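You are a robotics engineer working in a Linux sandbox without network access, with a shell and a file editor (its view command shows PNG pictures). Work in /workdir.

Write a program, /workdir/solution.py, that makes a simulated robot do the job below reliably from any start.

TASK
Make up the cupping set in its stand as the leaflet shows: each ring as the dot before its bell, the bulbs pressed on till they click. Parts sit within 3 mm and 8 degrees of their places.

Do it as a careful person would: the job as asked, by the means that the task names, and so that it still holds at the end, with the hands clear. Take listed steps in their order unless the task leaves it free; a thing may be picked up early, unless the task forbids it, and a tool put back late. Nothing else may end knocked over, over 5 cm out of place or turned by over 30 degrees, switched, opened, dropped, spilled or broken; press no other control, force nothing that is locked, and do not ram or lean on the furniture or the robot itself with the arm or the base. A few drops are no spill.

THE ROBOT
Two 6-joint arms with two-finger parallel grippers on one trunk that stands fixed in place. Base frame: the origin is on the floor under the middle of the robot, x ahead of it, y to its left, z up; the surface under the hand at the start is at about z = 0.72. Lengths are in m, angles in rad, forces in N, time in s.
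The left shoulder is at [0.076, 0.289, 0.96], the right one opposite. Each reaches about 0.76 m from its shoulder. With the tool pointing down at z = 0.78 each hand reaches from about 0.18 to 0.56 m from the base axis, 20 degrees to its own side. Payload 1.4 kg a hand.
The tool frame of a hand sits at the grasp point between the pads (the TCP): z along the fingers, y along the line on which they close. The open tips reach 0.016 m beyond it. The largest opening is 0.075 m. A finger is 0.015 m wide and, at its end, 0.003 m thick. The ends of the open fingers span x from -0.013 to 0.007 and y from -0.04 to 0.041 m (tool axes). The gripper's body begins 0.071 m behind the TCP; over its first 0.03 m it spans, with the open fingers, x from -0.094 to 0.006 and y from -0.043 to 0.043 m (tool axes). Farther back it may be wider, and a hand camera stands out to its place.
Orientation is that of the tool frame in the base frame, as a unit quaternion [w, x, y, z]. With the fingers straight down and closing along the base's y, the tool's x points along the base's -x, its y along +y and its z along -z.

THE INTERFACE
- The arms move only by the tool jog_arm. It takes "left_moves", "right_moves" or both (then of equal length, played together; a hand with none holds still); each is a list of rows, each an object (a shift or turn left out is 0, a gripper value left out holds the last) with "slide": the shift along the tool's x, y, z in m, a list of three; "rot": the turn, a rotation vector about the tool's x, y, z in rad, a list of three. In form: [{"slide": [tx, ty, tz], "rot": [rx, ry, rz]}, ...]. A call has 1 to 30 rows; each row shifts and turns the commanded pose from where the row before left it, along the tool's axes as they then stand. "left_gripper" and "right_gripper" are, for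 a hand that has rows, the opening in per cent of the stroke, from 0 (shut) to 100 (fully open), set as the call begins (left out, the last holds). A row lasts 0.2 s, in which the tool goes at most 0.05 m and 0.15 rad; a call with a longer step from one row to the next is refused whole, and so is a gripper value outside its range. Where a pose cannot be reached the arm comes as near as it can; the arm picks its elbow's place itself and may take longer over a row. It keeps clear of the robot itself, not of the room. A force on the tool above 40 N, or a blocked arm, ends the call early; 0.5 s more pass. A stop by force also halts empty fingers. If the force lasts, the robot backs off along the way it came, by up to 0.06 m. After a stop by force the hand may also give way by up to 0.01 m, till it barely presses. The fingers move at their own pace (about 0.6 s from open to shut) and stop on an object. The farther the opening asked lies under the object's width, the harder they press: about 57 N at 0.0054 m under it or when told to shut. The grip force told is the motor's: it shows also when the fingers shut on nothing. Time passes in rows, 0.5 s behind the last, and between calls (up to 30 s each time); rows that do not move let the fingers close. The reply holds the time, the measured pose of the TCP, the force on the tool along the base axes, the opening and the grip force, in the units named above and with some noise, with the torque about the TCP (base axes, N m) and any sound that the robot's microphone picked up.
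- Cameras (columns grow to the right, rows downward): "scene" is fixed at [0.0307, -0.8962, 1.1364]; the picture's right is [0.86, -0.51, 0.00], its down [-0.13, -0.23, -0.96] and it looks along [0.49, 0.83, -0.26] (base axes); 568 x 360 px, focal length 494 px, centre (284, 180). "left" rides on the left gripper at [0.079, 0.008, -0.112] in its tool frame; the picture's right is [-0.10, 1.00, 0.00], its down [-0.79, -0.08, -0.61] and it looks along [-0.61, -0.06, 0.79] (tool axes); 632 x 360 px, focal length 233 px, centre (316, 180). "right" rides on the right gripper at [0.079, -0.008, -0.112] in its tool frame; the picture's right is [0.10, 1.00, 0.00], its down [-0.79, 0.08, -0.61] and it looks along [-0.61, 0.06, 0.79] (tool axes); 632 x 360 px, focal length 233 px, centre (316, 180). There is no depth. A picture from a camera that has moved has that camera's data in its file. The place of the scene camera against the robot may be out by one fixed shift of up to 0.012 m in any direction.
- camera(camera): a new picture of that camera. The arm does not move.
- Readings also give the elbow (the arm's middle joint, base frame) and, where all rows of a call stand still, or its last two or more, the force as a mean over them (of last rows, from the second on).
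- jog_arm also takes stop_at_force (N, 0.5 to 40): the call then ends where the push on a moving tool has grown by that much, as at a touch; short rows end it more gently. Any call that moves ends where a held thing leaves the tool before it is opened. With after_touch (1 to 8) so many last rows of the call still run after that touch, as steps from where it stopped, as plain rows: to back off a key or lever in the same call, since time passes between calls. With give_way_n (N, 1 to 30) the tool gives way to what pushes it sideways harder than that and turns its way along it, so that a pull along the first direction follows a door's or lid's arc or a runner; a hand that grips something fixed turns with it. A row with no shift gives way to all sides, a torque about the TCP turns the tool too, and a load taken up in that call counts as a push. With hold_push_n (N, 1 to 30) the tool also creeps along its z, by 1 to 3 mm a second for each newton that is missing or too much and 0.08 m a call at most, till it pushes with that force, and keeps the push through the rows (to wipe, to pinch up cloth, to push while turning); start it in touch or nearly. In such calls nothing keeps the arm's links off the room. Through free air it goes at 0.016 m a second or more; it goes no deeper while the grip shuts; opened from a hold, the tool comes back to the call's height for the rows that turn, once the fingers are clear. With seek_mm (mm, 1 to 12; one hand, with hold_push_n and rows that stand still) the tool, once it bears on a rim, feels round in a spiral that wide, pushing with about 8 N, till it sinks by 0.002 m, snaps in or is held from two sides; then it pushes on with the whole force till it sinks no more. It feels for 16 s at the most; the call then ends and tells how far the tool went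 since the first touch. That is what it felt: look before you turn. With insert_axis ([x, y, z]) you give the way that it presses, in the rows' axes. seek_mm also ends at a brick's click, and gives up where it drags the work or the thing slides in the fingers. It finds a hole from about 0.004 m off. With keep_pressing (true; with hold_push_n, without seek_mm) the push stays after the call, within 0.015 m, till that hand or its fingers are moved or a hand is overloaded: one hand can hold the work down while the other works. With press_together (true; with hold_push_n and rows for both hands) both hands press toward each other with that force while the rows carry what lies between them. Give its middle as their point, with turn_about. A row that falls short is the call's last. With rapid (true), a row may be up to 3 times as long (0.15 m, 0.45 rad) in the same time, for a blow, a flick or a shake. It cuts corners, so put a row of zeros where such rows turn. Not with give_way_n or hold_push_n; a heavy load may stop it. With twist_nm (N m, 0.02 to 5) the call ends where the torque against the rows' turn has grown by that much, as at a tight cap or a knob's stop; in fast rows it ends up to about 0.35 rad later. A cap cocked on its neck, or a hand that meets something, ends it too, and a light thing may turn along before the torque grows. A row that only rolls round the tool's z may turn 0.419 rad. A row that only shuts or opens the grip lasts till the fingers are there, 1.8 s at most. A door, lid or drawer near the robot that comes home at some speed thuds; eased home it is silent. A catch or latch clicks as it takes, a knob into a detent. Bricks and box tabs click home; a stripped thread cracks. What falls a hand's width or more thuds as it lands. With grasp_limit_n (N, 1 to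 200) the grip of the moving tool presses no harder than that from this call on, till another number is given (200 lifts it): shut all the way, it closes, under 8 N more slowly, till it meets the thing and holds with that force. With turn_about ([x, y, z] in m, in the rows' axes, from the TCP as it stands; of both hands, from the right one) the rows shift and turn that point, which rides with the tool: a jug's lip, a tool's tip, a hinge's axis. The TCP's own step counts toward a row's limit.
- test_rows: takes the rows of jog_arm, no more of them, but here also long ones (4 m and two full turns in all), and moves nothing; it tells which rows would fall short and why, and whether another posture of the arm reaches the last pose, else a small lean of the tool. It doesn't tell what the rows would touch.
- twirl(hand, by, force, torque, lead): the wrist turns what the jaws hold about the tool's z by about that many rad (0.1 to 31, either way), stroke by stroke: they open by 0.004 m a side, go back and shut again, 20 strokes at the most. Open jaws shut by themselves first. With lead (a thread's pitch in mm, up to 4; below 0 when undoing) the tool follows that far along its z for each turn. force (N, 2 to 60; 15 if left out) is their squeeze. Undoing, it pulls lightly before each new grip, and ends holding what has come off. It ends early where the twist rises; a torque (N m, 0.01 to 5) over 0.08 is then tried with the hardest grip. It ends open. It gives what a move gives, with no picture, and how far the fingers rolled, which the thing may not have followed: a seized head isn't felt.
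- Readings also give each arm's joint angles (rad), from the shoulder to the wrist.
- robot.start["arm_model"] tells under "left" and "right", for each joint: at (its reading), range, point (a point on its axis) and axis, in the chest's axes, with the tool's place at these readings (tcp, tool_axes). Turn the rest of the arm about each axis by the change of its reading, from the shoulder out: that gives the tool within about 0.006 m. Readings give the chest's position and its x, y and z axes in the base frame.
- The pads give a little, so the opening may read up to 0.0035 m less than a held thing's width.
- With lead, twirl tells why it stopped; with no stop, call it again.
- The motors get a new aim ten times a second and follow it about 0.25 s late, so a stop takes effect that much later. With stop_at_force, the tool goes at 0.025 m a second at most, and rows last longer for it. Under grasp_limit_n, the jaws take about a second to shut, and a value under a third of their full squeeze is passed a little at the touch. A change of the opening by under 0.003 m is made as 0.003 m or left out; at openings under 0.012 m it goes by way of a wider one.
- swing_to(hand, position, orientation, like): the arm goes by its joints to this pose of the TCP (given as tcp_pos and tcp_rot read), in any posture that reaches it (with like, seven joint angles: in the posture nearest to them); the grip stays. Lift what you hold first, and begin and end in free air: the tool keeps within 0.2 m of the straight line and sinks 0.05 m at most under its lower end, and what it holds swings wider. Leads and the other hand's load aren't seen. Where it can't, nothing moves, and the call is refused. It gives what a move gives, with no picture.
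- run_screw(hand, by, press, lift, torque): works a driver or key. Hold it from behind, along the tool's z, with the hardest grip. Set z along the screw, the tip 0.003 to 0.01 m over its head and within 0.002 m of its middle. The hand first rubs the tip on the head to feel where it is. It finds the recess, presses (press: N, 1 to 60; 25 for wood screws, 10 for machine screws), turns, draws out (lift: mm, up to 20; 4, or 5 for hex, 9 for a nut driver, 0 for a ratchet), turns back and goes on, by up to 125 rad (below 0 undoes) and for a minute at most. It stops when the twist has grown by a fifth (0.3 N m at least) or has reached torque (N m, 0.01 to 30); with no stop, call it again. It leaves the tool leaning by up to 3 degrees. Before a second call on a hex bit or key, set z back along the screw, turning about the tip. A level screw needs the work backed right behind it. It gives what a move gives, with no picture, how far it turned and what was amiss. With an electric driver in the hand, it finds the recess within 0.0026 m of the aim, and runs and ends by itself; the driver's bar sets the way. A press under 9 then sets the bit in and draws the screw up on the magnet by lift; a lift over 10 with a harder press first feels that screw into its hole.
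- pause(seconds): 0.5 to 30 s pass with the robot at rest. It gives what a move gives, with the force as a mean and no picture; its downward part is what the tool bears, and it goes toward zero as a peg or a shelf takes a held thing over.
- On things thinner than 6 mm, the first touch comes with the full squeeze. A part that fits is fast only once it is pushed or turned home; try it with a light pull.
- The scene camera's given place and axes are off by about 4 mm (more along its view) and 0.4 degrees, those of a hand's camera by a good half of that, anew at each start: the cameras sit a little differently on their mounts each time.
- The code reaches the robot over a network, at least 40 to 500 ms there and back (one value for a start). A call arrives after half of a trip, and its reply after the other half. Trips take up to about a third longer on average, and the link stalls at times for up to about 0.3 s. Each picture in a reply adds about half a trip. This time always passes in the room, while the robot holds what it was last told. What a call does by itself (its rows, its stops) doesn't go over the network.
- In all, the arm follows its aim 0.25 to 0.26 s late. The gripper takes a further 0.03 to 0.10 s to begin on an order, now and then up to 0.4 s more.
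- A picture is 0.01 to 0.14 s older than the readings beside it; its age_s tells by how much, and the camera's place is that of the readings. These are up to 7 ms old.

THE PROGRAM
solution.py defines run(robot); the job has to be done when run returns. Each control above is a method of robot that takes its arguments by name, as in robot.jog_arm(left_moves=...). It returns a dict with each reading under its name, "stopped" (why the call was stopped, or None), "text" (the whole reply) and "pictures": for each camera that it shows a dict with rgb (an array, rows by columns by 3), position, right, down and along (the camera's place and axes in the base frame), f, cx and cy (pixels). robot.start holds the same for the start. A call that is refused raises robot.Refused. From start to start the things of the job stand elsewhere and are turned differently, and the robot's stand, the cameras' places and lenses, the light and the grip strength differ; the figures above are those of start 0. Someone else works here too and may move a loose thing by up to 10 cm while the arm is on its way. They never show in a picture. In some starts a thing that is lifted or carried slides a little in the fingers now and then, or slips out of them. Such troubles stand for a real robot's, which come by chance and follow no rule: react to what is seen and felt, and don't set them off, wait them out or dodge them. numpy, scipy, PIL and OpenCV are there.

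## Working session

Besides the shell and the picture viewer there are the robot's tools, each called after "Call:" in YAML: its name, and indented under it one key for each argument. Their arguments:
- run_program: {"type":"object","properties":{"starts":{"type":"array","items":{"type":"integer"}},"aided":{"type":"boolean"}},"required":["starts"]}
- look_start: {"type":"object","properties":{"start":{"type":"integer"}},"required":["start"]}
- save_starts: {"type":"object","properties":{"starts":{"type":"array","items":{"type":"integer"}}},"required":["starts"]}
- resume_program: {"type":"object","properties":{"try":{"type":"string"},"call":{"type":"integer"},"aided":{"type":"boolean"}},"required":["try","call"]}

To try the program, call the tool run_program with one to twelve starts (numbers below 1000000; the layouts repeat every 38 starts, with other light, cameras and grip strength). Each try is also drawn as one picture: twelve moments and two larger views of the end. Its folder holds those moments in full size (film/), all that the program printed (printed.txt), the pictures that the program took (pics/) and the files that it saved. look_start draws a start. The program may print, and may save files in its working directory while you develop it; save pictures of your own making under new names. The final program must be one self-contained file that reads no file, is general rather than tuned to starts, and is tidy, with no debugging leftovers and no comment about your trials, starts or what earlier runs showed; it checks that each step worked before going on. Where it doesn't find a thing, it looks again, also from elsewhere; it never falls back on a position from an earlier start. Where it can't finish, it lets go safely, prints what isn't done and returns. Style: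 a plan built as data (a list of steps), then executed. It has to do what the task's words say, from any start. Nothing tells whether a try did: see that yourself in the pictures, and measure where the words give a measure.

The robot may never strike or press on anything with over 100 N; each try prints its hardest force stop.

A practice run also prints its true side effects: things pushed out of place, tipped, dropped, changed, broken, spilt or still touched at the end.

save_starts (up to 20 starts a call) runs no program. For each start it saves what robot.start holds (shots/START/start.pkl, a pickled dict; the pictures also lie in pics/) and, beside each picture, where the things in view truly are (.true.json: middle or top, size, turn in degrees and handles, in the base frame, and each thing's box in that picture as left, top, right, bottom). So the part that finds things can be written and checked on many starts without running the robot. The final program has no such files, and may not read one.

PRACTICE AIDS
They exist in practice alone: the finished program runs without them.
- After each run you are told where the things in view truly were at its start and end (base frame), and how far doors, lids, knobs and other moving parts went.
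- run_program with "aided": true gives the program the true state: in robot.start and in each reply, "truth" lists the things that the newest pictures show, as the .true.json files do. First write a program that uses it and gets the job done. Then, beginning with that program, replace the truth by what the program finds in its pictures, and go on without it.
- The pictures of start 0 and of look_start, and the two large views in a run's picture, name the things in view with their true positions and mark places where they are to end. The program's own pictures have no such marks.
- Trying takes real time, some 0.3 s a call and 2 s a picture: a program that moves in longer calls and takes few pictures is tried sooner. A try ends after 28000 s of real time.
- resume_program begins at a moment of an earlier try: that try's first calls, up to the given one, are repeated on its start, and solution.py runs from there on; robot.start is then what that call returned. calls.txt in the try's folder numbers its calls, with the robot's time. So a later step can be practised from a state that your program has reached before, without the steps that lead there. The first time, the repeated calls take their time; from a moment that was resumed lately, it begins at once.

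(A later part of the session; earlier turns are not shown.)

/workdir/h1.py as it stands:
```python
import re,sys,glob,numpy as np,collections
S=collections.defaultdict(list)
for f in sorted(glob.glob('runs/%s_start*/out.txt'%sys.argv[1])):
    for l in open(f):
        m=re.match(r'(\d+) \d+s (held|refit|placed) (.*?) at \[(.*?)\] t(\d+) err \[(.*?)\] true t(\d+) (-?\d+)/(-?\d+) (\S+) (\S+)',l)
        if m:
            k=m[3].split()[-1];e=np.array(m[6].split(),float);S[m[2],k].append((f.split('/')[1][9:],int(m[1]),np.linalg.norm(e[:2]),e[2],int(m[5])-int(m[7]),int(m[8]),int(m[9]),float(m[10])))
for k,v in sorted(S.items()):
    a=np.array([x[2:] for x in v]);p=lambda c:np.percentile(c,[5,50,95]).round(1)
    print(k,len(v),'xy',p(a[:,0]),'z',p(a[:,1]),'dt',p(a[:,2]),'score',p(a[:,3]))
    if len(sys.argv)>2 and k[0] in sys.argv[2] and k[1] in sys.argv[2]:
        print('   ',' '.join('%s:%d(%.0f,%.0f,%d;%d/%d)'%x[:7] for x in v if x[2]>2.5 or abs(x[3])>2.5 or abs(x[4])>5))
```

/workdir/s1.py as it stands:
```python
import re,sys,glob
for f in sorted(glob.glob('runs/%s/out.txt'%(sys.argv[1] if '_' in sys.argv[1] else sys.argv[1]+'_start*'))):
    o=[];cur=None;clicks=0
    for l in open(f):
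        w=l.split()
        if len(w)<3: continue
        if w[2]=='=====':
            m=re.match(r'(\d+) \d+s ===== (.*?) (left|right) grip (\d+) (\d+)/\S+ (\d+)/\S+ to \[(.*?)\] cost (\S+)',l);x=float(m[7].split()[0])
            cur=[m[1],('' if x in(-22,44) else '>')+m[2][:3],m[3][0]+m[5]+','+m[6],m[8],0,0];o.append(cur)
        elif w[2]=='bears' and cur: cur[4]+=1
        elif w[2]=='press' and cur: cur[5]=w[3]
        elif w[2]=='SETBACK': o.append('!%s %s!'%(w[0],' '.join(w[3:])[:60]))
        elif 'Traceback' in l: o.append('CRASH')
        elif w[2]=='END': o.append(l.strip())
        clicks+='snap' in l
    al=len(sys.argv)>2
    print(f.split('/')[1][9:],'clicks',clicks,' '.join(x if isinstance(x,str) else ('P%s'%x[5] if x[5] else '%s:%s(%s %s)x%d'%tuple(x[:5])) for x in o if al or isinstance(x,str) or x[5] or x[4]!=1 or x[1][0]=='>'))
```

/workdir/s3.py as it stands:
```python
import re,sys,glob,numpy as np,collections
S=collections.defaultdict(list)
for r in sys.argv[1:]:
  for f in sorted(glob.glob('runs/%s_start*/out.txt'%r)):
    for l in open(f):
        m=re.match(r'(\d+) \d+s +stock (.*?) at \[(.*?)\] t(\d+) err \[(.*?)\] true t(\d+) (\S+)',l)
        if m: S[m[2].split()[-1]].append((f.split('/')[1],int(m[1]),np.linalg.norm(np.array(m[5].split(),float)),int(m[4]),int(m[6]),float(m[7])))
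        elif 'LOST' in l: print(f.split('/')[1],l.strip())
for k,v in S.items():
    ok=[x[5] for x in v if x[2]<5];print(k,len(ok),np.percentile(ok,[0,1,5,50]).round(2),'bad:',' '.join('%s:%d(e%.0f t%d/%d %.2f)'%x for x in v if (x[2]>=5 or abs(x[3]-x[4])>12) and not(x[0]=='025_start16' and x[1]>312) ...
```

Call:
run_program:
  starts: [16,1,3,7,20,23,5,17]
  aided: true

```text
start 16: the program ran to its end; ended at 1544 s after 950 calls; force stops 0; side effects: none; picture: runs/026_start16/film.png
truly, at the start (base frame, m): tiny cupping bell middle [0.487, 0.214, 0.733], turned -9.0 degrees; size ring middle [0.377, 0.179, 0.725], turned -2.0 degrees; small cupping bell middle [0.703, -0.025, 0.759], turned 108.0 degrees; size ring middle [0.329, -0.183, 0.725], turned 169.0 degrees; medium cupping bell middle [0.699, -0.257, 0.759], turned -1.0 degrees; size ring middle [0.413, -0.328, 0.733], turned -9.0 degrees; large cupping bell middle [0.528, -0.31, 0.759], turned -90.0 degrees; size ring middle [0.368, -0.101, 0.725], turned -41.0 degrees; glide oil bottle middle [0.705, -0.319, 0.771], turned 128.0 degrees; jade mushroom middle [0.645, 0.092, 0.753], turned 42.0 degrees; suction bulb middle [0.504, 0.089, 0.744], turned -179.0 degrees; suction bulb middle [0.442, 0.002, 0.744], turned 164.0 degrees; suction bulb middle [0.452, -0.255, 0.751], turned -90.0 degrees; suction bulb middle [0.485, -0.389, 0.739], turned -101.0 degrees; purple face towel middle [0.5, 0.326, 0.743], its own corners [[0.428, 0.404, 0.728], [0.422, 0.247, 0.739], [0.564, 0.255, 0.753], [0.516, 0.382, 0.763]], 29% lying open; white towel dish middle [0.5, 0.325, 0.74], turned -90.0 degrees
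truly, at the end (base frame, m): tiny cupping bell middle [0.536, -0.002, 0.775], turned -132.0 degrees; size ring middle [0.536, -0.002, 0.788], turned -31.0 degrees; small cupping bell middle [0.537, -0.064, 0.775], turned 110.0 degrees; size ring middle [0.536, -0.064, 0.788], turned 58.0 degrees; medium cupping bell middle [0.537, -0.132, 0.775], turned -23.0 degrees; size ring middle [0.536, -0.132, 0.789], turned -86.0 degrees; large cupping bell middle [0.536, -0.207, 0.775], turned -119.0 degrees; size ring middle [0.537, -0.207, 0.789], turned -128.0 degrees; glide oil bottle middle [0.603, -0.041, 0.779], turned 150.0 degrees; jade mushroom middle [0.603, -0.17, 0.761], turned -18.0 degrees; suction bulb middle [0.537, -0.132, 0.818], turned 113.0 degrees; suction bulb middle [0.536, -0.002, 0.818], turned 152.0 degrees; suction bulb middle [0.536, -0.207, 0.818], turned -89.0 degrees; suction bulb middle [0.537, -0.064, 0.818], turned -109.0 degrees; yellow toner plug middle [0.442, -0.434, 0.726], turned 89.0 degrees; purple toner plug middle [0.442, -0.477, 0.726], turned 90.0 degrees
setback: the fingers don't get round the medium bell

start 1: the program ran to its end; ended at 1420 s after 814 calls; force stops 0; side effects: none; picture: runs/026_start1/film.png
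truly, at the start (base frame, m): tiny cupping bell middle [0.479, 0.261, 0.759], turned 134.0 degrees; size ring middle [0.309, 0.346, 0.725], turned -172.0 degrees; small cupping bell middle [0.651, 0.233, 0.759], turned 157.0 degrees; size ring middle [0.312, 0.071, 0.725], turned 20.0 degrees; medium cupping bell middle [0.615, -0.094, 0.759], turned -85.0 degrees; size ring middle [0.316, -0.088, 0.725], turned -29.0 degrees; large cupping bell middle [0.478, -0.11, 0.759], turned -90.0 degrees; size ring middle [0.398, 0.015, 0.735], turned -162.0 degrees; glide oil bottle middle [0.632, -0.029, 0.771], turned 38.0 degrees; jade mushroom middle [0.622, 0.122, 0.753], turned 100.0 degrees; suction bulb middle [0.422, 0.333, 0.744], turned -172.0 degrees; suction bulb middle [0.301, 0.184, 0.736], turned -148.0 degrees; suction bulb middle [0.439, -0.2, 0.736], turned -172.0 degrees; suction bulb middle [0.402, -0.125, 0.751], turned -90.0 degrees; cupping stand middle [0.51, 0.09, 0.74], turned -90.0 degrees; yellow toner plug middle [0.392, -0.234, 0.726], turned 90.0 degrees
truly, at the end (base frame, m): tiny cupping bell middle [0.487, 0.198, 0.775], turned 110.0 degrees; size ring middle [0.487, 0.198, 0.788], turned -159.0 degrees; small cupping bell middle [0.486, 0.138, 0.775], turned 159.0 degrees; size ring middle [0.486, 0.137, 0.788], turned 75.0 degrees; medium cupping bell middle [0.487, 0.07, 0.775], turned -63.0 degrees; size ring middle [0.487, 0.07, 0.789], turned -132.0 degrees; large cupping bell middle [0.487, -0.004, 0.775], turned -75.0 degrees; size ring middle [0.487, -0.005, 0.789], turned 175.0 degrees; glide oil bottle middle [0.553, 0.16, 0.779], turned 53.0 degrees; jade mushroom middle [0.552, 0.03, 0.761], turned 84.0 degrees;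 suction bulb middle [0.487, 0.07, 0.818], turned 139.0 degrees; suction bulb middle [0.487, 0.198, 0.818], turned 166.0 degrees; suction bulb middle [0.486, 0.138, 0.818], turned -121.0 degrees; suction bulb middle [0.487, -0.004, 0.818], turned -82.0 degrees; blue toner plug middle [0.392, -0.404, 0.726], turned 90.0 degrees; green toner plug middle [0.392, -0.447, 0.726], turned 90.0 degrees
setback: the bulb has been moved
setback: the fingers don't get round the bulb

start 3: the program ran to its end; ended at 1372 s after 871 calls; force stops 0; side effects: none; picture: runs/026_start3/film.png
truly, at the start (base frame, m): tiny cupping bell middle [0.525, 0.24, 0.759], turned -90.0 degrees; size ring middle [0.372, 0.083, 0.725], turned 94.0 degrees; small cupping bell middle [0.679, 0.123, 0.759], turned -8.0 degrees; size ring middle [0.403, -0.104, 0.73], turned -163.0 degrees; medium cupping bell middle [0.671, 0.041, 0.759], turned 167.0 degrees; size ring middle [0.367, 0.017, 0.725], turned -95.0 degrees; large cupping bell middle [0.528, -0.16, 0.759], turned -90.0 degrees; size ring middle [0.417, 0.011, 0.733], turned 20.0 degrees; glide oil bottle middle [0.667, -0.047, 0.771], turned -150.0 degrees; jade mushroom middle [0.652, 0.258, 0.753], turned -122.0 degrees; suction bulb middle [0.354, 0.248, 0.736], turned 166.0 degrees; suction bulb middle [0.507, 0.349, 0.736], turned 59.0 degrees; suction bulb middle [0.452, -0.105, 0.751], turned -90.0 degrees; suction bulb middle [0.445, -0.245, 0.736], turned -133.0 degrees; blue toner plug middle [0.442, -0.454, 0.726], turned 90.0 degrees; orange toner plug middle [0.442, -0.412, 0.726], turned 90.0 degrees
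truly, at the end (base frame, m): tiny cupping bell middle [0.537, 0.148, 0.775], turned -112.0 degrees; size ring middle [0.538, 0.148, 0.788], turned 21.0 degrees; small cupping bell middle [0.536, 0.088, 0.775], turned 18.0 degrees; size ring middle [0.537, 0.088, 0.788], turned 48.0 degrees; medium cupping bell middle [0.538, 0.02, 0.775], turned 143.0 degrees; size ring middle [0.538, 0.02, 0.789], turned -151.0 degrees; large cupping bell middle [0.538, -0.057, 0.775], turned -75.0 degrees; size ring middle [0.538, -0.056, 0.789], turned -166.0 degrees; glide oil bottle middle [0.603, 0.111, 0.779], turned -137.0 degrees; jade mushroom middle [0.603, -0.02, 0.761], turned -144.0 degrees; suction bulb middle [0.536, 0.088, 0.818], turned 136.0 degrees; suction bulb middle [0.537, 0.148, 0.818], turned 133.0 degrees; suction bulb middle [0.538, -0.057, 0.818], turned -90.0 degrees; suction bulb middle [0.538, 0.02, 0.818], turned -105.0 degrees; orange toner plug middle [0.442, -0.412, 0.726], turned 90.0 degrees; red toner plug middle [0.442, -0.369, 0.726], turned 90.0 degrees

start 7: the program ran to its end; ended at 1317 s after 750 calls; force stops 0; side effects: none; picture: runs/026_start7/film.png
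truly, at the start (base frame, m): tiny cupping bell middle [0.548, 0.263, 0.734], turned 41.0 degrees; size ring middle [0.354, 0.084, 0.73], turned -153.0 degrees; small cupping bell middle [0.626, 0.101, 0.759], turned 60.0 degrees; size ring middle [0.296, -0.161, 0.725], turned -174.0 degrees; medium cupping bell middle [0.646, -0.189, 0.759], turned -100.0 degrees; size ring middle [0.327, -0.352, 0.725], turned 67.0 degrees; large cupping bell middle [0.485, -0.299, 0.759], turned -96.0 degrees; size ring middle [0.322, -0.297, 0.725], turned 37.0 degrees; glide oil bottle middle [0.64, -0.095, 0.771], turned 73.0 degrees; jade mushroom middle [0.632, 0.029, 0.753], turned 95.0 degrees; suction bulb middle [0.297, 0.035, 0.736], turned 103.0 degrees; suction bulb middle [0.297, 0.127, 0.736], turned 93.0 degrees; suction bulb middle [0.402, -0.205, 0.751], turned -90.0 degrees; suction bulb middle [0.402, -0.275, 0.751], turned -90.0 degrees; cupping stand middle [0.51, -0.06, 0.74], turned -90.0 degrees; parts board middle [0.515, -0.06, 0.73], turned -90.0 degrees
truly, at the end (base frame, m): tiny cupping bell middle [0.485, 0.049, 0.775], turned -92.0 degrees; size ring middle [0.486, 0.048, 0.788], turned -91.0 degrees; small cupping bell middle [0.486, -0.014, 0.775], turned 68.0 degrees; size ring middle [0.486, -0.014, 0.788], turned 74.0 degrees; medium cupping bell middle [0.485, -0.082, 0.775], turned -101.0 degrees; size ring middle [0.485, -0.081, 0.789], turned 36.0 degrees; large cupping bell middle [0.487, -0.156, 0.775], turned -73.0 degrees; size ring middle [0.487, -0.156, 0.789], turned 62.0 degrees; glide oil bottle middle [0.551, 0.011, 0.779], turned 79.0 degrees; jade mushroom middle [0.552, -0.12, 0.761], turned 111.0 degrees; suction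 bulb middle [0.485, 0.049, 0.818], turned 146.0 degrees; suction bulb middle [0.487, -0.156, 0.818], turned -53.0 degrees; suction bulb middle [0.486, -0.014, 0.818], turned -74.0 degrees; suction bulb middle [0.485, -0.082, 0.818], turned -67.0 degrees; yellow toner plug middle [0.392, -0.384, 0.726], turned 90.0 degrees; purple toner plug middle [0.392, -0.427, 0.726], turned 90.0 degrees

start 20: the program ran to its end; ended at 1320 s after 799 calls; force stops 0; side effects: none; picture: runs/026_start20/film.png
truly, at the start (base frame, m): tiny cupping bell middle [0.53, 0.211, 0.759], turned 109.0 degrees; size ring middle [0.347, 0.263, 0.725], turned 158.0 degrees; small cupping bell middle [0.597, 0.24, 0.759], turned -90.0 degrees; size ring middle [0.356, -0.077, 0.725], turned 129.0 degrees; medium cupping bell middle [0.688, 0.076, 0.759], turned 148.0 degrees; size ring middle [0.404, -0.122, 0.73], turned -70.0 degrees; large cupping bell middle [0.535, -0.193, 0.759], turned 178.0 degrees; size ring middle [0.383, -0.248, 0.725], turned -77.0 degrees; glide oil bottle middle [0.699, -0.11, 0.771], turned 171.0 degrees; jade mushroom middle [0.69, 0.174, 0.753], turned -57.0 degrees; suction bulb middle [0.475, 0.182, 0.747], turned -10.0 degrees; suction bulb middle [0.424, 0.116, 0.744], turned -52.0 degrees; suction bulb middle [0.452, -0.105, 0.751], turned -90.0 degrees; suction bulb middle [0.454, -0.262, 0.736], turned -173.0 degrees; purple face towel middle [0.5, 0.476, 0.743], its own corners [[0.428, 0.554, 0.728], [0.422, 0.397, 0.739], [0.564, 0.405, 0.753], [0.516, 0.532, 0.763]], 29% lying open; white towel dish middle [0.5, 0.475, 0.74], turned -90.0 degrees
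truly, at the end (base frame, m): tiny cupping bell middle [0.538, 0.148, 0.775], turned 93.0 degrees; size ring middle [0.538, 0.148, 0.788], turned 62.0 degrees; small cupping bell middle [0.535, 0.087, 0.775], turned -75.0 degrees; size ring middle [0.535, 0.086, 0.788], turned 110.0 degrees; medium cupping bell middle [0.537, 0.019, 0.775], turned 123.0 degrees; size ring middle [0.537, 0.018, 0.789], turned 45.0 degrees; large cupping bell middle [0.536, -0.057, 0.775], turned -168.0 degrees; size ring middle [0.536, -0.057, 0.789], turned 148.0 degrees; glide oil bottle middle [0.603, 0.109, 0.779], turned -167.0 degrees; jade mushroom middle [0.602, -0.021, 0.761], turned -72.0 degrees; suction bulb middle [0.538, 0.148, 0.818], turned 162.0 degrees; suction bulb middle [0.537, 0.019, 0.818], turned -163.0 degrees; suction bulb middle [0.535, 0.087, 0.818], turned -67.0 degrees; suction bulb middle [0.536, -0.057, 0.818], turned 65.0 degrees; orange toner plug middle [0.442, -0.412, 0.726], turned 90.0 degrees; blue toner plug middle [0.442, -0.454, 0.726], turned 90.0 degrees

start 23: the program ran to its end; ended at 1152 s after 746 calls; force stops 0; side effects: none; picture: runs/026_start23/film.png
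truly, at the start (base frame, m): tiny cupping bell middle [0.52, 0.256, 0.733], turned -5.0 degrees; size ring middle [0.308, 0.158, 0.725], turned -75.0 degrees; small cupping bell middle [0.547, 0.14, 0.759], turned -90.0 degrees; size ring middle [0.356, -0.026, 0.731], turned -77.0 degrees; medium cupping bell middle [0.581, -0.263, 0.759], turned -173.0 degrees; size ring middle [0.314, -0.133, 0.725], turned 173.0 degrees; large cupping bell middle [0.473, -0.29, 0.759], turned -179.0 degrees; size ring middle [0.316, -0.307, 0.725], turned -119.0 degrees; glide oil bottle middle [0.62, -0.095, 0.771], turned 34.0 degrees; jade mushroom middle [0.653, -0.021, 0.753], turned -169.0 degrees; suction bulb middle [0.299, -0.004, 0.736], turned 163.0 degrees; suction bulb middle [0.438, 0.182, 0.744], turned -148.0 degrees; suction bulb middle [0.402, -0.205, 0.751], turned -90.0 degrees; suction bulb middle [0.402, -0.275, 0.751], turned -90.0 degrees; cupping stand middle [0.51, -0.06, 0.74], turned -90.0 degrees; parts board middle [0.515, -0.06, 0.73], turned -90.0 degrees
truly, at the end (base frame, m): tiny cupping bell middle [0.487, 0.048, 0.775], turned -174.0 degrees; size ring middle [0.487, 0.048, 0.788], turned 36.0 degrees; small cupping bell middle [0.486, -0.013, 0.775], turned -110.0 degrees; size ring middle [0.486, -0.014, 0.788], turned 172.0 degrees; medium cupping bell middle [0.487, -0.082, 0.775], turned -149.0 degrees; size ring middle [0.488, -0.082, 0.789], turned -135.0 degrees; large cupping bell middle [0.486, -0.158, 0.775], turned -164.0 degrees; size ring middle [0.487, -0.158, 0.789], turned -66.0 degrees; glide oil bottle middle [0.554, 0.009, 0.779], turned 48.0 degrees; jade mushroom middle [0.552, -0.12, 0.761], turned -177.0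 degrees; suction bulb middle [0.486, -0.013, 0.818], turned -147.0 degrees; suction bulb middle [0.487, 0.048, 0.818], turned 179.0 degrees; suction bulb middle [0.486, -0.158, 0.818], turned -90.0 degrees; suction bulb middle [0.487, -0.082, 0.818], turned -67.0 degrees; yellow toner plug middle [0.392, -0.384, 0.726], turned 90.0 degrees; purple toner plug middle [0.392, -0.427, 0.726], turned 90.0 degrees

start 5: the program ran to its end; ended at 1724 s after 937 calls; force stops 0; side effects: none; picture: runs/026_start5/film.png
truly, at the start (base frame, m): tiny cupping bell middle [0.525, 0.29, 0.759], turned -90.0 degrees; size ring middle [0.367, 0.281, 0.725], turned -45.0 degrees; small cupping bell middle [0.597, 0.29, 0.759], turned -90.0 degrees; size ring middle [0.4, 0.02, 0.729], turned -132.0 degrees; medium cupping bell middle [0.696, 0.081, 0.759], turned -123.0 degrees; size ring middle [0.33, -0.198, 0.725], turned -155.0 degrees; large cupping bell middle [0.558, -0.157, 0.759], turned 39.0 degrees; size ring middle [0.37, -0.147, 0.725], turned 13.0 degrees; glide oil bottle middle [0.699, -0.088, 0.771], turned 35.0 degrees; jade mushroom middle [0.669, 0.249, 0.753], turned -5.0 degrees; suction bulb middle [0.357, 0.21, 0.736], turned 36.0 degrees; suction bulb middle [0.491, 0.366, 0.736], turned -136.0 degrees; suction bulb middle [0.452, -0.055, 0.751], turned -90.0 degrees; suction bulb middle [0.452, -0.125, 0.751], turned -90.0 degrees; green toner plug middle [0.442, -0.447, 0.726], turned 90.0 degrees; blue toner plug middle [0.442, -0.404, 0.726], turned 90.0 degrees
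truly, at the end (base frame, m): tiny cupping bell middle [0.536, 0.199, 0.775], turned -158.0 degrees; size ring middle [0.537, 0.199, 0.788], turned -134.0 degrees; small cupping bell middle [0.535, 0.138, 0.775], turned -105.0 degrees; size ring middle [0.536, 0.138, 0.788], turned 120.0 degrees; medium cupping bell middle [0.536, 0.07, 0.775], turned -131.0 degrees; size ring middle [0.535, 0.07, 0.789], turned -126.0 degrees; large cupping bell middle [0.536, -0.007, 0.775], turned 54.0 degrees; size ring middle [0.536, -0.006, 0.789], turned 20.0 degrees; glide oil bottle middle [0.603, 0.161, 0.779], turned 66.0 degrees; jade mushroom middle [0.602, 0.03, 0.761], turned -35.0 degrees; suction bulb middle [0.536, 0.199, 0.818], turned 104.0 degrees; suction bulb middle [0.535, 0.138, 0.818], turned 165.0 degrees; suction bulb middle [0.536, 0.07, 0.818], turned -75.0 degrees; suction bulb middle [0.536, -0.007, 0.818], turned -83.0 degrees; blue toner plug middle [0.442, -0.404, 0.726], turned 90.0 degrees; green toner plug middle [0.442, -0.447, 0.726], turned 90.0 degrees
setback: the small bell has been moved

start 17: the program ran to its end; ended at 1186 s after 652 calls; force stops 0; side effects: none; picture: runs/026_start17/film.png
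truly, at the start (base frame, m): tiny cupping bell middle [0.493, 0.219, 0.759], turned 47.0 degrees; size ring middle [0.319, 0.149, 0.725], turned -135.0 degrees; small cupping bell middle [0.623, 0.135, 0.759], turned -80.0 degrees; size ring middle [0.311, -0.127, 0.725], turned -51.0 degrees; medium cupping bell middle [0.635, -0.019, 0.759], turned -17.0 degrees; size ring middle [0.286, -0.048, 0.725], turned -177.0 degrees; large cupping bell middle [0.513, -0.218, 0.759], turned 3.0 degrees; size ring middle [0.261, -0.152, 0.725], turned 64.0 degrees; glide oil bottle middle [0.578, -0.216, 0.771], turned 160.0 degrees; jade mushroom middle [0.625, 0.074, 0.753], turned -168.0 degrees; suction bulb middle [0.308, 0.271, 0.736], turned -99.0 degrees; suction bulb middle [0.299, 0.049, 0.736], turned -120.0 degrees; suction bulb middle [0.402, -0.155, 0.751], turned -90.0 degrees; suction bulb middle [0.39, -0.317, 0.739], turned -13.0 degrees; yellow toner plug middle [0.392, -0.335, 0.726], turned 90.0 degrees; purple toner plug middle [0.392, -0.377, 0.726], turned 90.0 degrees
truly, at the end (base frame, m): tiny cupping bell middle [0.487, 0.098, 0.775], turned 24.0 degrees; size ring middle [0.487, 0.097, 0.788], turned -60.0 degrees; small cupping bell middle [0.487, 0.038, 0.775], turned -69.0 degrees; size ring middle [0.487, 0.038, 0.788], turned -7.0 degrees; medium cupping bell middle [0.487, -0.031, 0.775], turned -2.0 degrees; size ring middle [0.487, -0.031, 0.789], turned 56.0 degrees; large cupping bell middle [0.487, -0.106, 0.775], turned 17.0 degrees; size ring middle [0.487, -0.106, 0.789], turned -30.0 degrees; glide oil bottle middle [0.553, 0.059, 0.779], turned -169.0 degrees; jade mushroom middle [0.553, -0.07, 0.761], turned 170.0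 degrees; suction bulb middle [0.487, 0.038, 0.818], turned -173.0 degrees; suction bulb middle [0.487, 0.098, 0.818], turned 47.0 degrees; suction bulb middle [0.487, -0.031, 0.818], turned -83.0 degrees; suction bulb middle [0.487, -0.106, 0.818], turned 71.0 degrees; red toner plug middle [0.392, -0.419, 0.726], turned 90.0 degrees; purple toner plug middle [0.392, -0.377, 0.726], turned 90.0 degrees
```

```bash
cd /workdir; cp -r src src_026; python s1.py 026; python h1.py 026; python s3.py 026
```

```text
1 clicks 4 77:mus(l35,35 1.0)x2 274:yel(l0,0 1.5)x0 !276 the bulb has been moved! 434:bul(r15,15 0.5)x2 506:bul(r22,60 2.6)x9 619:>bul(l41,21 5.2)x0 !638 the fingers don't get round the bulb! 667:>bul(l50,23 5.8)x1 P20 P17 P17 P14 814 1420s END cpu 199
16 clicks 4 30:>mus(l40,40 1.2)x1 62:>sma(r55,55 4.1)x1 239:med(r40,40 2.7)x0 !257 the fingers don't get round the medium bell! 284:>med(r50,50 2.0)x1 353:>tin(l8,8 1.1)x1 457:gre(r10,10 2.7)x2 531:yel(r25,25 3.5)x2 604:>bul(l11,11 0.4)x1 641:bul(l30,45 1.2)x5 717:>bul(l11,11 0.4)x1 780:>bul(r13,9 1.5)x1 810:bul(r34,80 5.0)x0 812:bul(r35,80 5.1)x2 P20 P17 P20 P17 950 1544s END cpu 280
17 clicks 4 314:blu(r0,0 2.8)x2 389:bul(r15,15 0.4)x2 429:bul(l29,45 1.6)x4 523:bul(r54,60 3.9)x2 P17 P14 P14 P17 652 1186s END cpu 148
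20 clicks 4 30:>med(l45,45 2.7)x1 313:gre(l0,0 2.7)x4 407:pur(r15,15 4.3)x3 494:bul(l35,45 1.6)x7 591:bul(r46,30 2.2)x3 642:>bul(l28,7 1.4)x1 681:bul(l52,60 2.7)x0 P20 P14 P17 P17 799 1320s END cpu 195
23 clicks 4 32:>tin(l6,6 0.5)x1 311:gre(r21,20 2.4)x4 504:bul(r29,45 1.2)x6 591:bul(l25,60 1.6)x5 P14 P17 P20 P20 746 1152s END cpu 203
3 clicks 4 31:>sma(l45,45 1.7)x1 61:>med(l45,45 2.5)x1 340:gre(l20,10 2.3)x11 478:pur(r10,10 3.6)x5 548:blu(l20,20 3.9)x4 641:bul(l29,45 1.2)x5 743:bul(r22,60 2.4)x2 P20 P17 P20 P17 871 1372s END cpu 238
5 clicks 4 30:>med(l55,55 3.4)x1 139:tin(l10,10 0.8)x0 !141 the small bell has been moved! 309:yel(l0,0 1.7)x2 347:gre(l14,10 2.1)x12 589:bul(r30,30 0.8)x5 658:bul(l24,50 1.7)x4 721:>bul(l6,3 0.3)x1 752:bul(l28,50 1.3)x7 P17 P14 P17 P20 937 1723s END cpu 273
7 clicks 4 31:>tin(l14,8 0.7)x1 63:oil(r40,40 1.2)x2 261:tin(l56,40 2.7)x0 298:yel(l20,10 1.7)x3 350:gre(r0,0 2.5)x4 453:pur(r0,0 2.9)x2 524:bul(r20,20 0.5)x3 573:bul(l25,50 1.2)x2 615:bul(r7,70 2.4)x2 P20 P23 P14 P23 750 1317s END cpu 157
('held', 'bell') 164 xy [0.3 0.9 3.2] z [-0.6  0.2  1.1] dt [-1.  0.  1.] score [0. 0. 0.]
('held', 'bottle') 33 xy [0.5 1.  2. ] z [-1.2  0.   0.7] dt [-0.4  0.   0.4] score [0. 0. 0.]
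('held', 'bulb') 210 xy [0.3 0.9 2.4] z [-0.5  0.5  2.7] dt [-6.5 -1.   2. ] score [0. 0. 0.]
('held', 'mushroom') 37 xy [0.6 1.2 2.3] z [-1.1 -0.4  0.2] dt [-2.  0.  0.] score [0. 0. 0.]
('held', 'ring') 174 xy [0.2 0.7 2. ] z [-0.4  0.5  1.6] dt [-5.  0.  1.] score [0. 0. 0.]
('placed', 'bell') 74 xy [0.2 0.7 1.3] z [-0.5  0.1  1.3] dt [0. 1. 2.] score [45.6 56.  69.4]
('placed', 'bottle') 20 xy [0.5 1.  2.3] z [-1.1 -0.3  0.2] dt [0. 0. 1.] score [29.4 50.  66. ]
('placed', 'bulb') 133 xy [0.2 0.6 1.2] z [0.2 0.7 1.2] dt [0. 1. 2.] score [74. 79. 86.]
('placed', 'mushroom') 20 xy [0.4 0.7 2.2] z [-0.6  0.3  0.6] dt [1.  1.  2.1] score [29.8 51.5 63.3]
('placed', 'ring') 69 xy [0.2 0.5 1.1] z [0.1 1.1 2.1] dt [-1.  0.  1.] score [54.4 65.  75.6]
('refit', 'bell') 127 xy [0.2 0.7 2.4] z [0.  0.  0.9] dt [-1.  0.  1.] score [39. 52. 62.]
('refit', 'bottle') 24 xy [0.2 0.8 1.3] z [ 0. -0. -0.] dt [0. 0. 0.] score [46.4 60.  67.8]
('refit', 'bulb') 119 xy [0.2 0.6 1.7] z [0.3 0.5 1.2] dt [-2.  0.  2.] score [67.5 82.  89. ]
('refit', 'mushroom') 27 xy [0.4 1.  1.5] z [ 0.  0. -0.] dt [0. 0. 0.] score [57. 67. 79.]
('refit', 'ring') 96 xy [0.2 0.7 1.8] z [0.  0.  0.8] dt [-2.2  0.   0. ] score [71.8 79.5 86.2]
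bottle 8 [0.47 0.47 0.48 0.58] bad: 
mushroom 8 [0.5  0.5  0.51 0.64] bad: 
bell 38 [0.51 0.51 0.52 0.67] bad: 
ring 44 [0.5  0.5  0.52 0.76] bad: 
bulb 45 [0.62 0.64 0.67 0.77] bad: 
```

View /workdir/runs/026_start5/film.png

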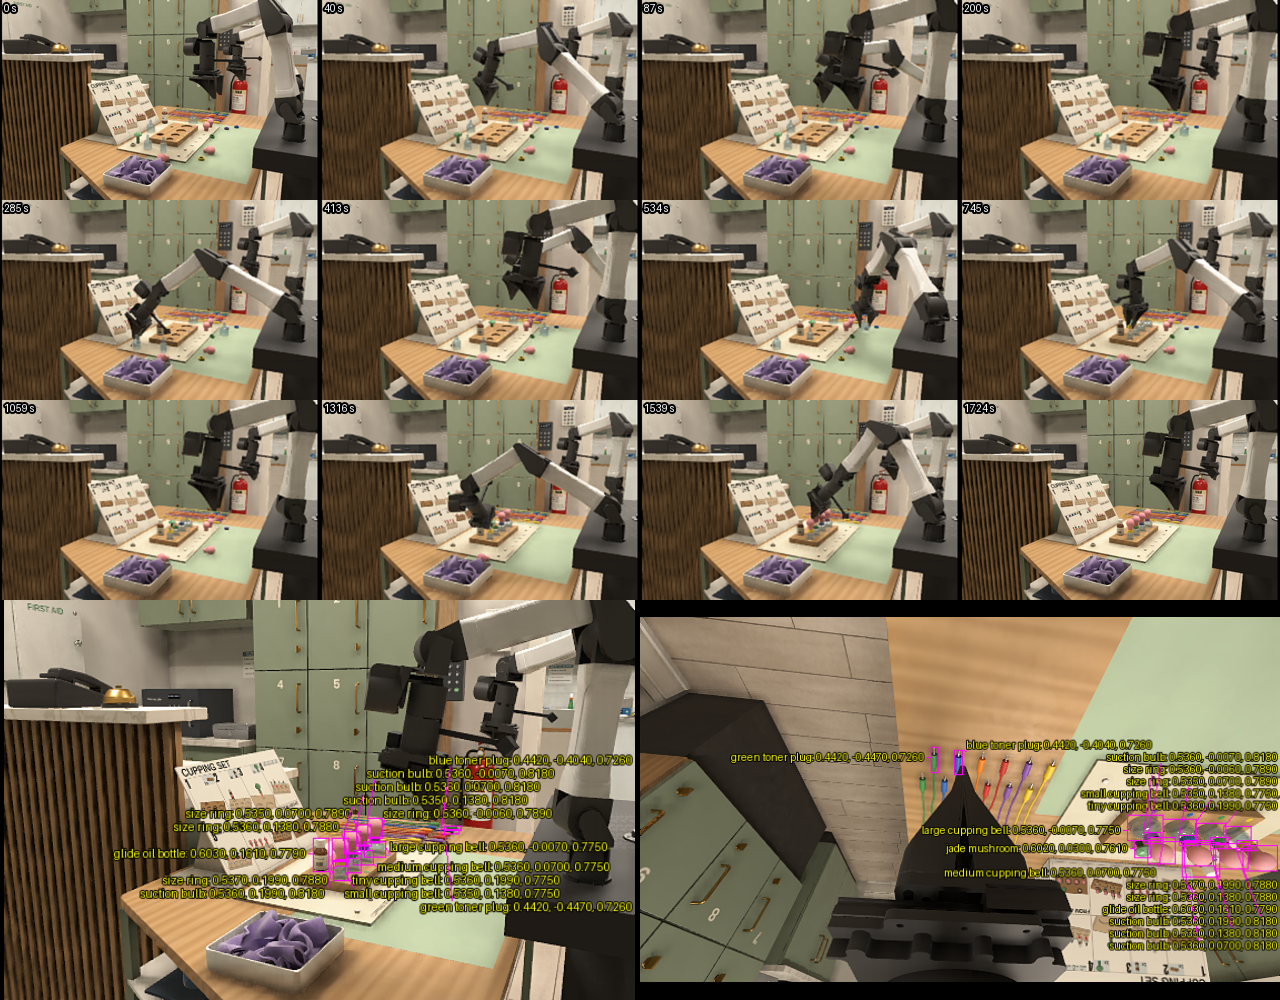

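```bash
cd /workdir && python s2.py 026_start3:340:641 026_start5:347:752 026_start1:506 026_start20:494 026_start23:504 | cut -c1-130
```

```text
026_start3 340 green ring left grip 5 20/-25 10/-32
    368 foot est [ 1.4 -1.4  9.8] mid err [-0.2 -1.1  1.8] true mid-bell [ 1.4 -1.4 23. ] tilt 7 0 (101, 138)
    379 foot est [ 0.7 -0.1  4.7] mid err [-0.9 -0.8  1.7] true mid-bell [ 1.4 -0.  18. ] tilt 12 0 (95, 132)
    390 foot est [-0.2 -1.5  4.7] mid err [-0.5 -1.4  1.7] true mid-bell [ 0.7  0.7 18. ] tilt 12 0 (94, 132)
    399 foot est [ 2.2 -0.6  4.9] mid err [-0.8 -1.   0.9] true mid-bell [ 1.4 -0.  19. ] tilt 14 1 (96, 134)
    410 foot est [ 0.4 -1.1  5.1] mid err [-0.2 -0.5  1.1] true mid-bell [ 0.7  0.7 19. ] tilt 15 0 (103, 132)
    421 foot est [-0.6 -1.1  5.1] mid err [-0.6 -0.4  1.1] true mid-bell [ 1.4  0.  19. ] tilt 15 0 (104, 132)
    429 foot est [ 1.4 -0.3  4.9] mid err [-0.3 -0.3  0.9] true mid-bell [ 1.4 -0.  19. ] tilt 15 1 (105, 133)
    439 foot est [-0.1 -1.9 10. ] mid err [-0.3  0.2  1. ] true mid-bell [-2.1 -2.1 24. ] tilt 1 1 (104, 136)
    450 foot est [-0.2 -1.1  9.7] mid err [-0.6 -0.4  0.7] true mid-bell [ 2.8 -1.4 24. ] tilt 2 0 (115, 139)
    461 foot est [ 0.5 -0.6  8.6] mid err [ 0.1 -0.6  0.6] true mid-bell [ 0.  0. 23.] tilt 2 0 (109, 136)
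    473 foot est [-0.2 -0.9 -1.2] mid err [-0.2 -0.6 -0.2] true mid-bell [ 0.7  0.7 14. ] tilt 2 0 (100, 126)
026_start3 641 bulb left grip 29 29/5 45/14
    669 foot est [-8.6  0.5 10.3] mid err [-0.3  0.3  0.3] true mid-bell [-4.8  1.2 53. ] tilt 3 2 (92, 116)
    678 foot est [-4.4 -0.5  7.3] mid err [-0.6 -0.5  0.3] true mid-bell [-2.2  0.2 51. ] tilt 4 1 (102, 121)
    688 foot est [-6.1  0.5 10.1] mid err [0.7 0.4 0. ] true mid-bell [-3.9  1.6 54. ] tilt 4 2 (103, 121)
    698 foot est [-6.6  0.2  9.1] mid err [0.5 0.1 0.1] true mid-bell [-4.1 -0.6 53. ] tilt 5 2 (99, 120)
    710 foot est [-3.6  0.1  1.9] mid err [ 0.3  0.2 -0.2] true mid-bell [-3.2 -0.2 46. ] tilt 6 1 (103, 125)
026_start5 347 green ring left grip 5 14/-3 10/-32
    374 foot est [ 0.6 -0.3 10.1] mid err [-2.  -0.1  1.1] true mid-bell [ 2.7 -0.7 24. ] tilt 5 0 (125, 163)
    383 foot est [ 0.2 -0.6 10.2] mid err [-1.5 -0.1  1.2] true mid-bell [ 1.4 -0.4 24. ] tilt 5 0 (128, 165)
    392 foot est [ 0.2 -1.6 10. ] mid err [-1.5  0.   1. ] true mid-bell [ 1.4 -0.4 24. ] tilt 5 1 (129, 166)
    401 foot est [ 0.8 -0.7 10.3] mid err [-1.5  0.   1.3] true mid-bell [ 1.9 -1.2 24. ] tilt 5 0 (130, 165)
    412 foot est [-0.7 -1.8 10. ] mid err [-1.9  0.3  1. ] true mid-bell [-0.4 -1.4 24. ] tilt 1 1 (127, 166)
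    421 foot est [ 0.6 -0.7 10.4] mid err [-2.3  0.3  1.4] true mid-bell [ 3.6 -0.2 24. ] tilt 0 0 (128, 166)
    432 foot est [ 0.8 -1.5 10.4] mid err [-1.5  0.5  1.4] true mid-bell [ 1.9 -1.2 24. ] tilt 0 1 (131, 168)
    440 foot est [-0.9 -1.1 10.6] mid err [-1.1 -0.1  0.6] true mid-bell [-2.2 -0.1 25. ] tilt 0 0 (132, 166)
    451 foot est [-0.1 -0.5 10.4] mid err [-1.7 -0.3  1.4] true mid-bell [ 3.1  0.6 24. ] tilt 1 0 (127, 164)
    462 foot est [ 1.4 -1.8 10.4] mid err [-1.8 -0.1  0.4] true mid-bell [ 1.9 -1.2 25. ] tilt 1 1 (131, 169)
    470 foot est [-0.6 -2.7 13.1] mid err [-1.5 -0.4  1.1] true mid-bell [ 0.5 -0.9 27. ] tilt 1 1 (125, 168)
    482 foot est [-1.4 -0.5 -0.8] mid err [-1.7  0.1  1.2] true mid-bell [ 0.  0. 13.] tilt 1 0 (132, 162)
026_start5 752 bulb left grip 29 28/-12 50/23
    778 foot est [-3.5  0.5  9.8] mid err [-0.4 -0.3  0.8] true mid-bell [-1.3  1.8 53. ] tilt 2 1 (80, 100)
    789 foot est [-4.8  0.4  8.6] mid err [-0.3 -0.4  0.6] true mid-bell [-2.1  0.7 52. ] tilt 2 2 (86, 100)
    800 foot est [-5.6  0.7  8.8] mid err [-0.1  0.1  0.8] true mid-bell [-3.1  0.6 52. ] tilt 3 2 (79, 103)
    811 foot est [-3.8  0.8  8.3] mid err [-0.3 -0.1  0.3] true mid-bell [-3.  -0.4 52. ] tilt 3 1 (86, 105)
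    821 foot est [-7.   1.6  9.2] mid err [-1.   0.1  0.2] true mid-bell [-3.1  0.6 52. ] tilt 3 2 (81, 98)
    833 foot est [-2.9  0.5  6.2] mid err [-0.4  0.4  0.2] true mid-bell [-2.  -0.3 50. ] tilt 4 1 (93, 111)
    844 foot est [-3.1  0.4  1.7] mid err [-0.6  0.2  0.7] true mid-bell [-2.  -0.3 45. ] tilt 5 1 (94, 119)
026_start1 506 bulb right grip 29 22/-39 60/6
    532 foot est [-7.4 -0.3 12.4] mid err [ 0.5 -0.1 -0.6] true mid-bell [-4.2  0.  56. ] tilt 6 2 (47, 51)
    543 foot est [-0.1  0.6 12.3] mid err [ 0.3 -0.1  0.3] true mid-bell [-0.   1.4 56. ] tilt 5 0 (53, 58)
    554 foot est [-5.4 -0.6 11.7] mid err [ 0.4  0.4 -0.3] true mid-bell [-2.8  0.  55. ] tilt 6 2 (47, 54)
    564 foot est [-2.4  0.4 10.9] mid err [ 0.4 -0.7 -0.1] true mid-bell [-1.4 -0.  55. ] tilt 5 1 (53, 58)
    575 foot est [-6.2  1.  12.1] mid err [1.4 0.9 0. ] true mid-bell [-5.   0.7 55. ] tilt 5 2 (43, 50)
    583 foot est [-2.   0.4 14.2] mid err [0.3 0.2 0.2] true mid-bell [ 0.  0. 58.] tilt 5 1 (51, 59)
    593 foot est [-4.3 -0.9 10. ] mid err [ 0.1  0.3 -0. ] true mid-bell [-1.4 -1.4 53. ] tilt 4 1 (54, 59)
    603 foot est [-3.2  0.1 11.4] mid err [ 0.7 -0.2  0.4] true mid-bell [-2.8 -0.  54. ] tilt 5 1 (48, 54)
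    614 foot est [-0.9  0.7  1.1] mid err [0.9 0.3 0.1] true mid-bell [ 0.7 -0.7 45. ] tilt 3 0 (73, 82)
026_start20 494 bulb left grip 29 35/45 45/5
    528 foot est [-6.3 -0.2 12.7] mid err [ 3.7 -1.3  2.7] true mid-bell [-5.8  0.1 52. ] tilt 4 2 (93, 105)
    536 foot est [-1.1  0.1  9.8] mid err [ 4.  -0.4  1.8] true mid-bell [-3.1 -0.7 52. ] tilt 5 1 (95, 113)
    547 foot est [-3.7 -0.3 11.6] mid err [ 4.5 -1.6  2.6] true mid-bell [-5.5  1.4 53. ] tilt 5 1 (91, 108)
    556 foot est [-1.2 -0.9 12.7] mid err [ 4.3 -1.2  2.7] true mid-bell [-3.5 -2.  54. ] tilt 6 1 (97, 112)
    565 foot est [-3.4  0.1 10.3] mid err [ 3.4 -1.2  2.3] true mid-bell [-5.   0.6 52. ] tilt 7 1 (91, 111)
    574 foot est [-1.6  0.2 10.7] mid err [ 3.8 -0.9  1.7] true mid-bell [-2.2 -0.1 53. ] tilt 6 1 (90, 113)
    586 foot est [-2.7  0.1  3.8] mid err [ 2.4 -0.6  1.8] true mid-bell [-2.7  0.7 45. ] tilt 6 1 (98, 112)
026_start23 504 bulb right grip 29 29/-9 45/19
    529 foot est [-7.8  0.3 12. ] mid err [-1.4 -0.7  0. ] true mid-bell [-2.2  0.4 54. ] tilt 3 2 (59, 70)
    541 foot est [-4.1  1.4  8. ] mid err [-0.7 -0.   0. ] true mid-bell [-2.2  0.4 52. ] tilt 3 1 (73, 83)
    551 foot est [-4.1  0.9  8.4] mid err [-1.1 -0.3  0.4] true mid-bell [-1.6  1.2 52. ] tilt 3 1 (69, 79)
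    562 foot est [-3.   0.5 10.7] mid err [-1.3  0.5  0.7] true mid-bell [-2.6 -1.8 54. ] tilt 2 1 (71, 84)
    573 foot est [-3.7  1.6  9.5] mid err [-1.  -0.1  0.5] true mid-bell [-3.  1. 53.] tilt 1 1 (61, 73)
    586 foot est [-2.8  0.6  0.8] mid err [-1.1  0.  -0.2] true mid-bell [-1.4 -0.2 45. ] tilt 1 1 (80, 96)
```

```bash
cd /workdir && awk '$1>=239 && $1<=258' runs/026_start16/out.txt | cut -c1-150; awk '$1>=619 && $1<=639' runs/026_start1/out.txt | cut -c1-150;  awk '$1>=347 && $1<=400' runs/026_start5/out.txt | cut -c1-170
```

```text
239 410s placed small bell at [-24.3  47.1  54.8] t0 err [ 0.7  1.1 -0.2] true t0 40/40 0.35 0.7 
239 410s ===== medium bell right grip 15 40/-37 40/18 to [-22. -21.] cost 2.7 cpu 88
241 415s refit medium bell at [ 139.6 -147.2   39. ] t0 err [ 0.6 -0.2 -0. ] true t0 48/100 0.37 1.0 
244 418s refit medium bell at [ 139.5 -147.3   39. ] t0 err [ 0.5 -0.3 -0. ] true t0 47/100 0.40 1.0 
247 420s refit medium bell at [ 139.8 -147.4   39. ] t0 err [ 0.8 -0.4  0. ] true t0 44/100 0.41 1.0 
257 429s at [-2.4 -0.5 -4.2]
257 429s SETBACK the fingers don't get round the medium bell
619 1047s placed bulb at [-23.9  47.2  99.6] t2 err [-0.9 -0.8  0.6] true t0 74/74 0.75 0.9 
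619 1047s ===== bulb left grip 29 41/5 21/41 to [-200.8  241.9] cost 5.2 cpu 163
622 1063s refit bulb at [-80.1 329.2  20.4] t116 err [-0.1  0.2  1.4] true t113 78/100 0.73 1.0 
625 1069s   stand not fitted 8 14
625 1069s refit bulb at [-80.8 327.5  20.3] t117 err [-0.8 -1.5  1.3] true t113 61/100 0.68 0.8 
628 1072s   stand not fitted 0 12
628 1072s refit bulb at [-80.6 327.8  20.5] t118 err [-1.6 -2.2  2.5] true t113 48/100 0.22 0.8 
638 1081s at [ -0.1   2.5 -11.2]
638 1081s SETBACK the fingers don't get round the bulb
347 760s placed yellow ring at [-22.7 109.8  69.7] t1 err [0.3 0.8 1.7] true t1 56/56 0.56 1.0 
347 760s ===== green ring left grip 5 14/-3 10/-32 to [-22.  47.] cost 2.1 cpu 153
349 774s refit green ring at [-161.   -69.2    9.3] t22 err [0.  0.8 0.3] true t22 76/100 0.77 1.0 
352 780s refit green ring at [-160.5  -69.4    9.7] t19 err [0.5 0.6 0.7] true t22 78/100 0.75 1.0 
355 783s refit green ring at [-160.6  -69.7   10. ] t19 err [0.4 0.3 1. ] true t22 80/100 0.71 1.0 
358 787s at [-0.4 -0.8 -0.6]
359 790s shut 0.0243 0.0246 8.5 [-1.2 -3.7 17.7] [ 10.    0.7 -56.4]
360 790s held green ring at [-159.8  -65.    11.1] t19 err [ 1.2 -0.   2.1] true t21 0/0 0.37 0.6 hand [-0.3  0.  12.8] [ 10.    0.7 -56.4]
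362 792s held green ring at [-161.8  -64.3   39.1] t18 err [ 1.2 -0.3  2.1] true t20 0/0 0.36 0.6 hand [-0.3 -0.  12.8] [ 10.    0.7 -56.4]
365 803s held green ring at [-24.   44.4 117.4] t1 err [-1.  -0.6  1.4] true t5 0/0 0.39 0.6 hand [-0.3 -0.  12.8] [ 10.    0.7 -56.4]
368 806s   stand now [-1.4  0.8] 0.1
368 806s held green ring at [-23.7  46.5 100.4] t0 err [-0.7 -1.5  1.4] true t4 0/0 0.40 0.6 hand [-0.3  0.  12.8] [ 10.    0.7 -56.4]
374 816s   drift [-1.   0.2 -0. ]
374 816s   bears [ -0.6  -0.4 -10.1]
378 820s held green ring at [-24.4  49.2  88.2] t0 err [-0.4 -0.8  1.2] true t5 0/0 0.39 0.6 hand [-0.3  0.  12.8] [ 10.    0.7 -56.4]
383 827s   drift [ 0.3 -0.2 -0. ]
383 827s   bears [ -0.6   0.1 -10.2]
387 831s held green ring at [-23.2  48.2  89.7] t0 err [-1.2 -0.8  1.7] true t5 0/0 0.39 0.6 hand [-0.3  0.  12.8] [ 10.    0.7 -56.4]
392 838s   drift [ 1.8 -0.5 -0. ]
392 838s   bears [ -1.5   0.6 -10. ]
396 843s held green ring at [-22.   47.3  91.9] t0 err [-1.  -1.7  1.9] true t5 0/0 0.39 0.6 hand [-0.3 -0.  12.8] [ 10.    0.7 -56.4]
```

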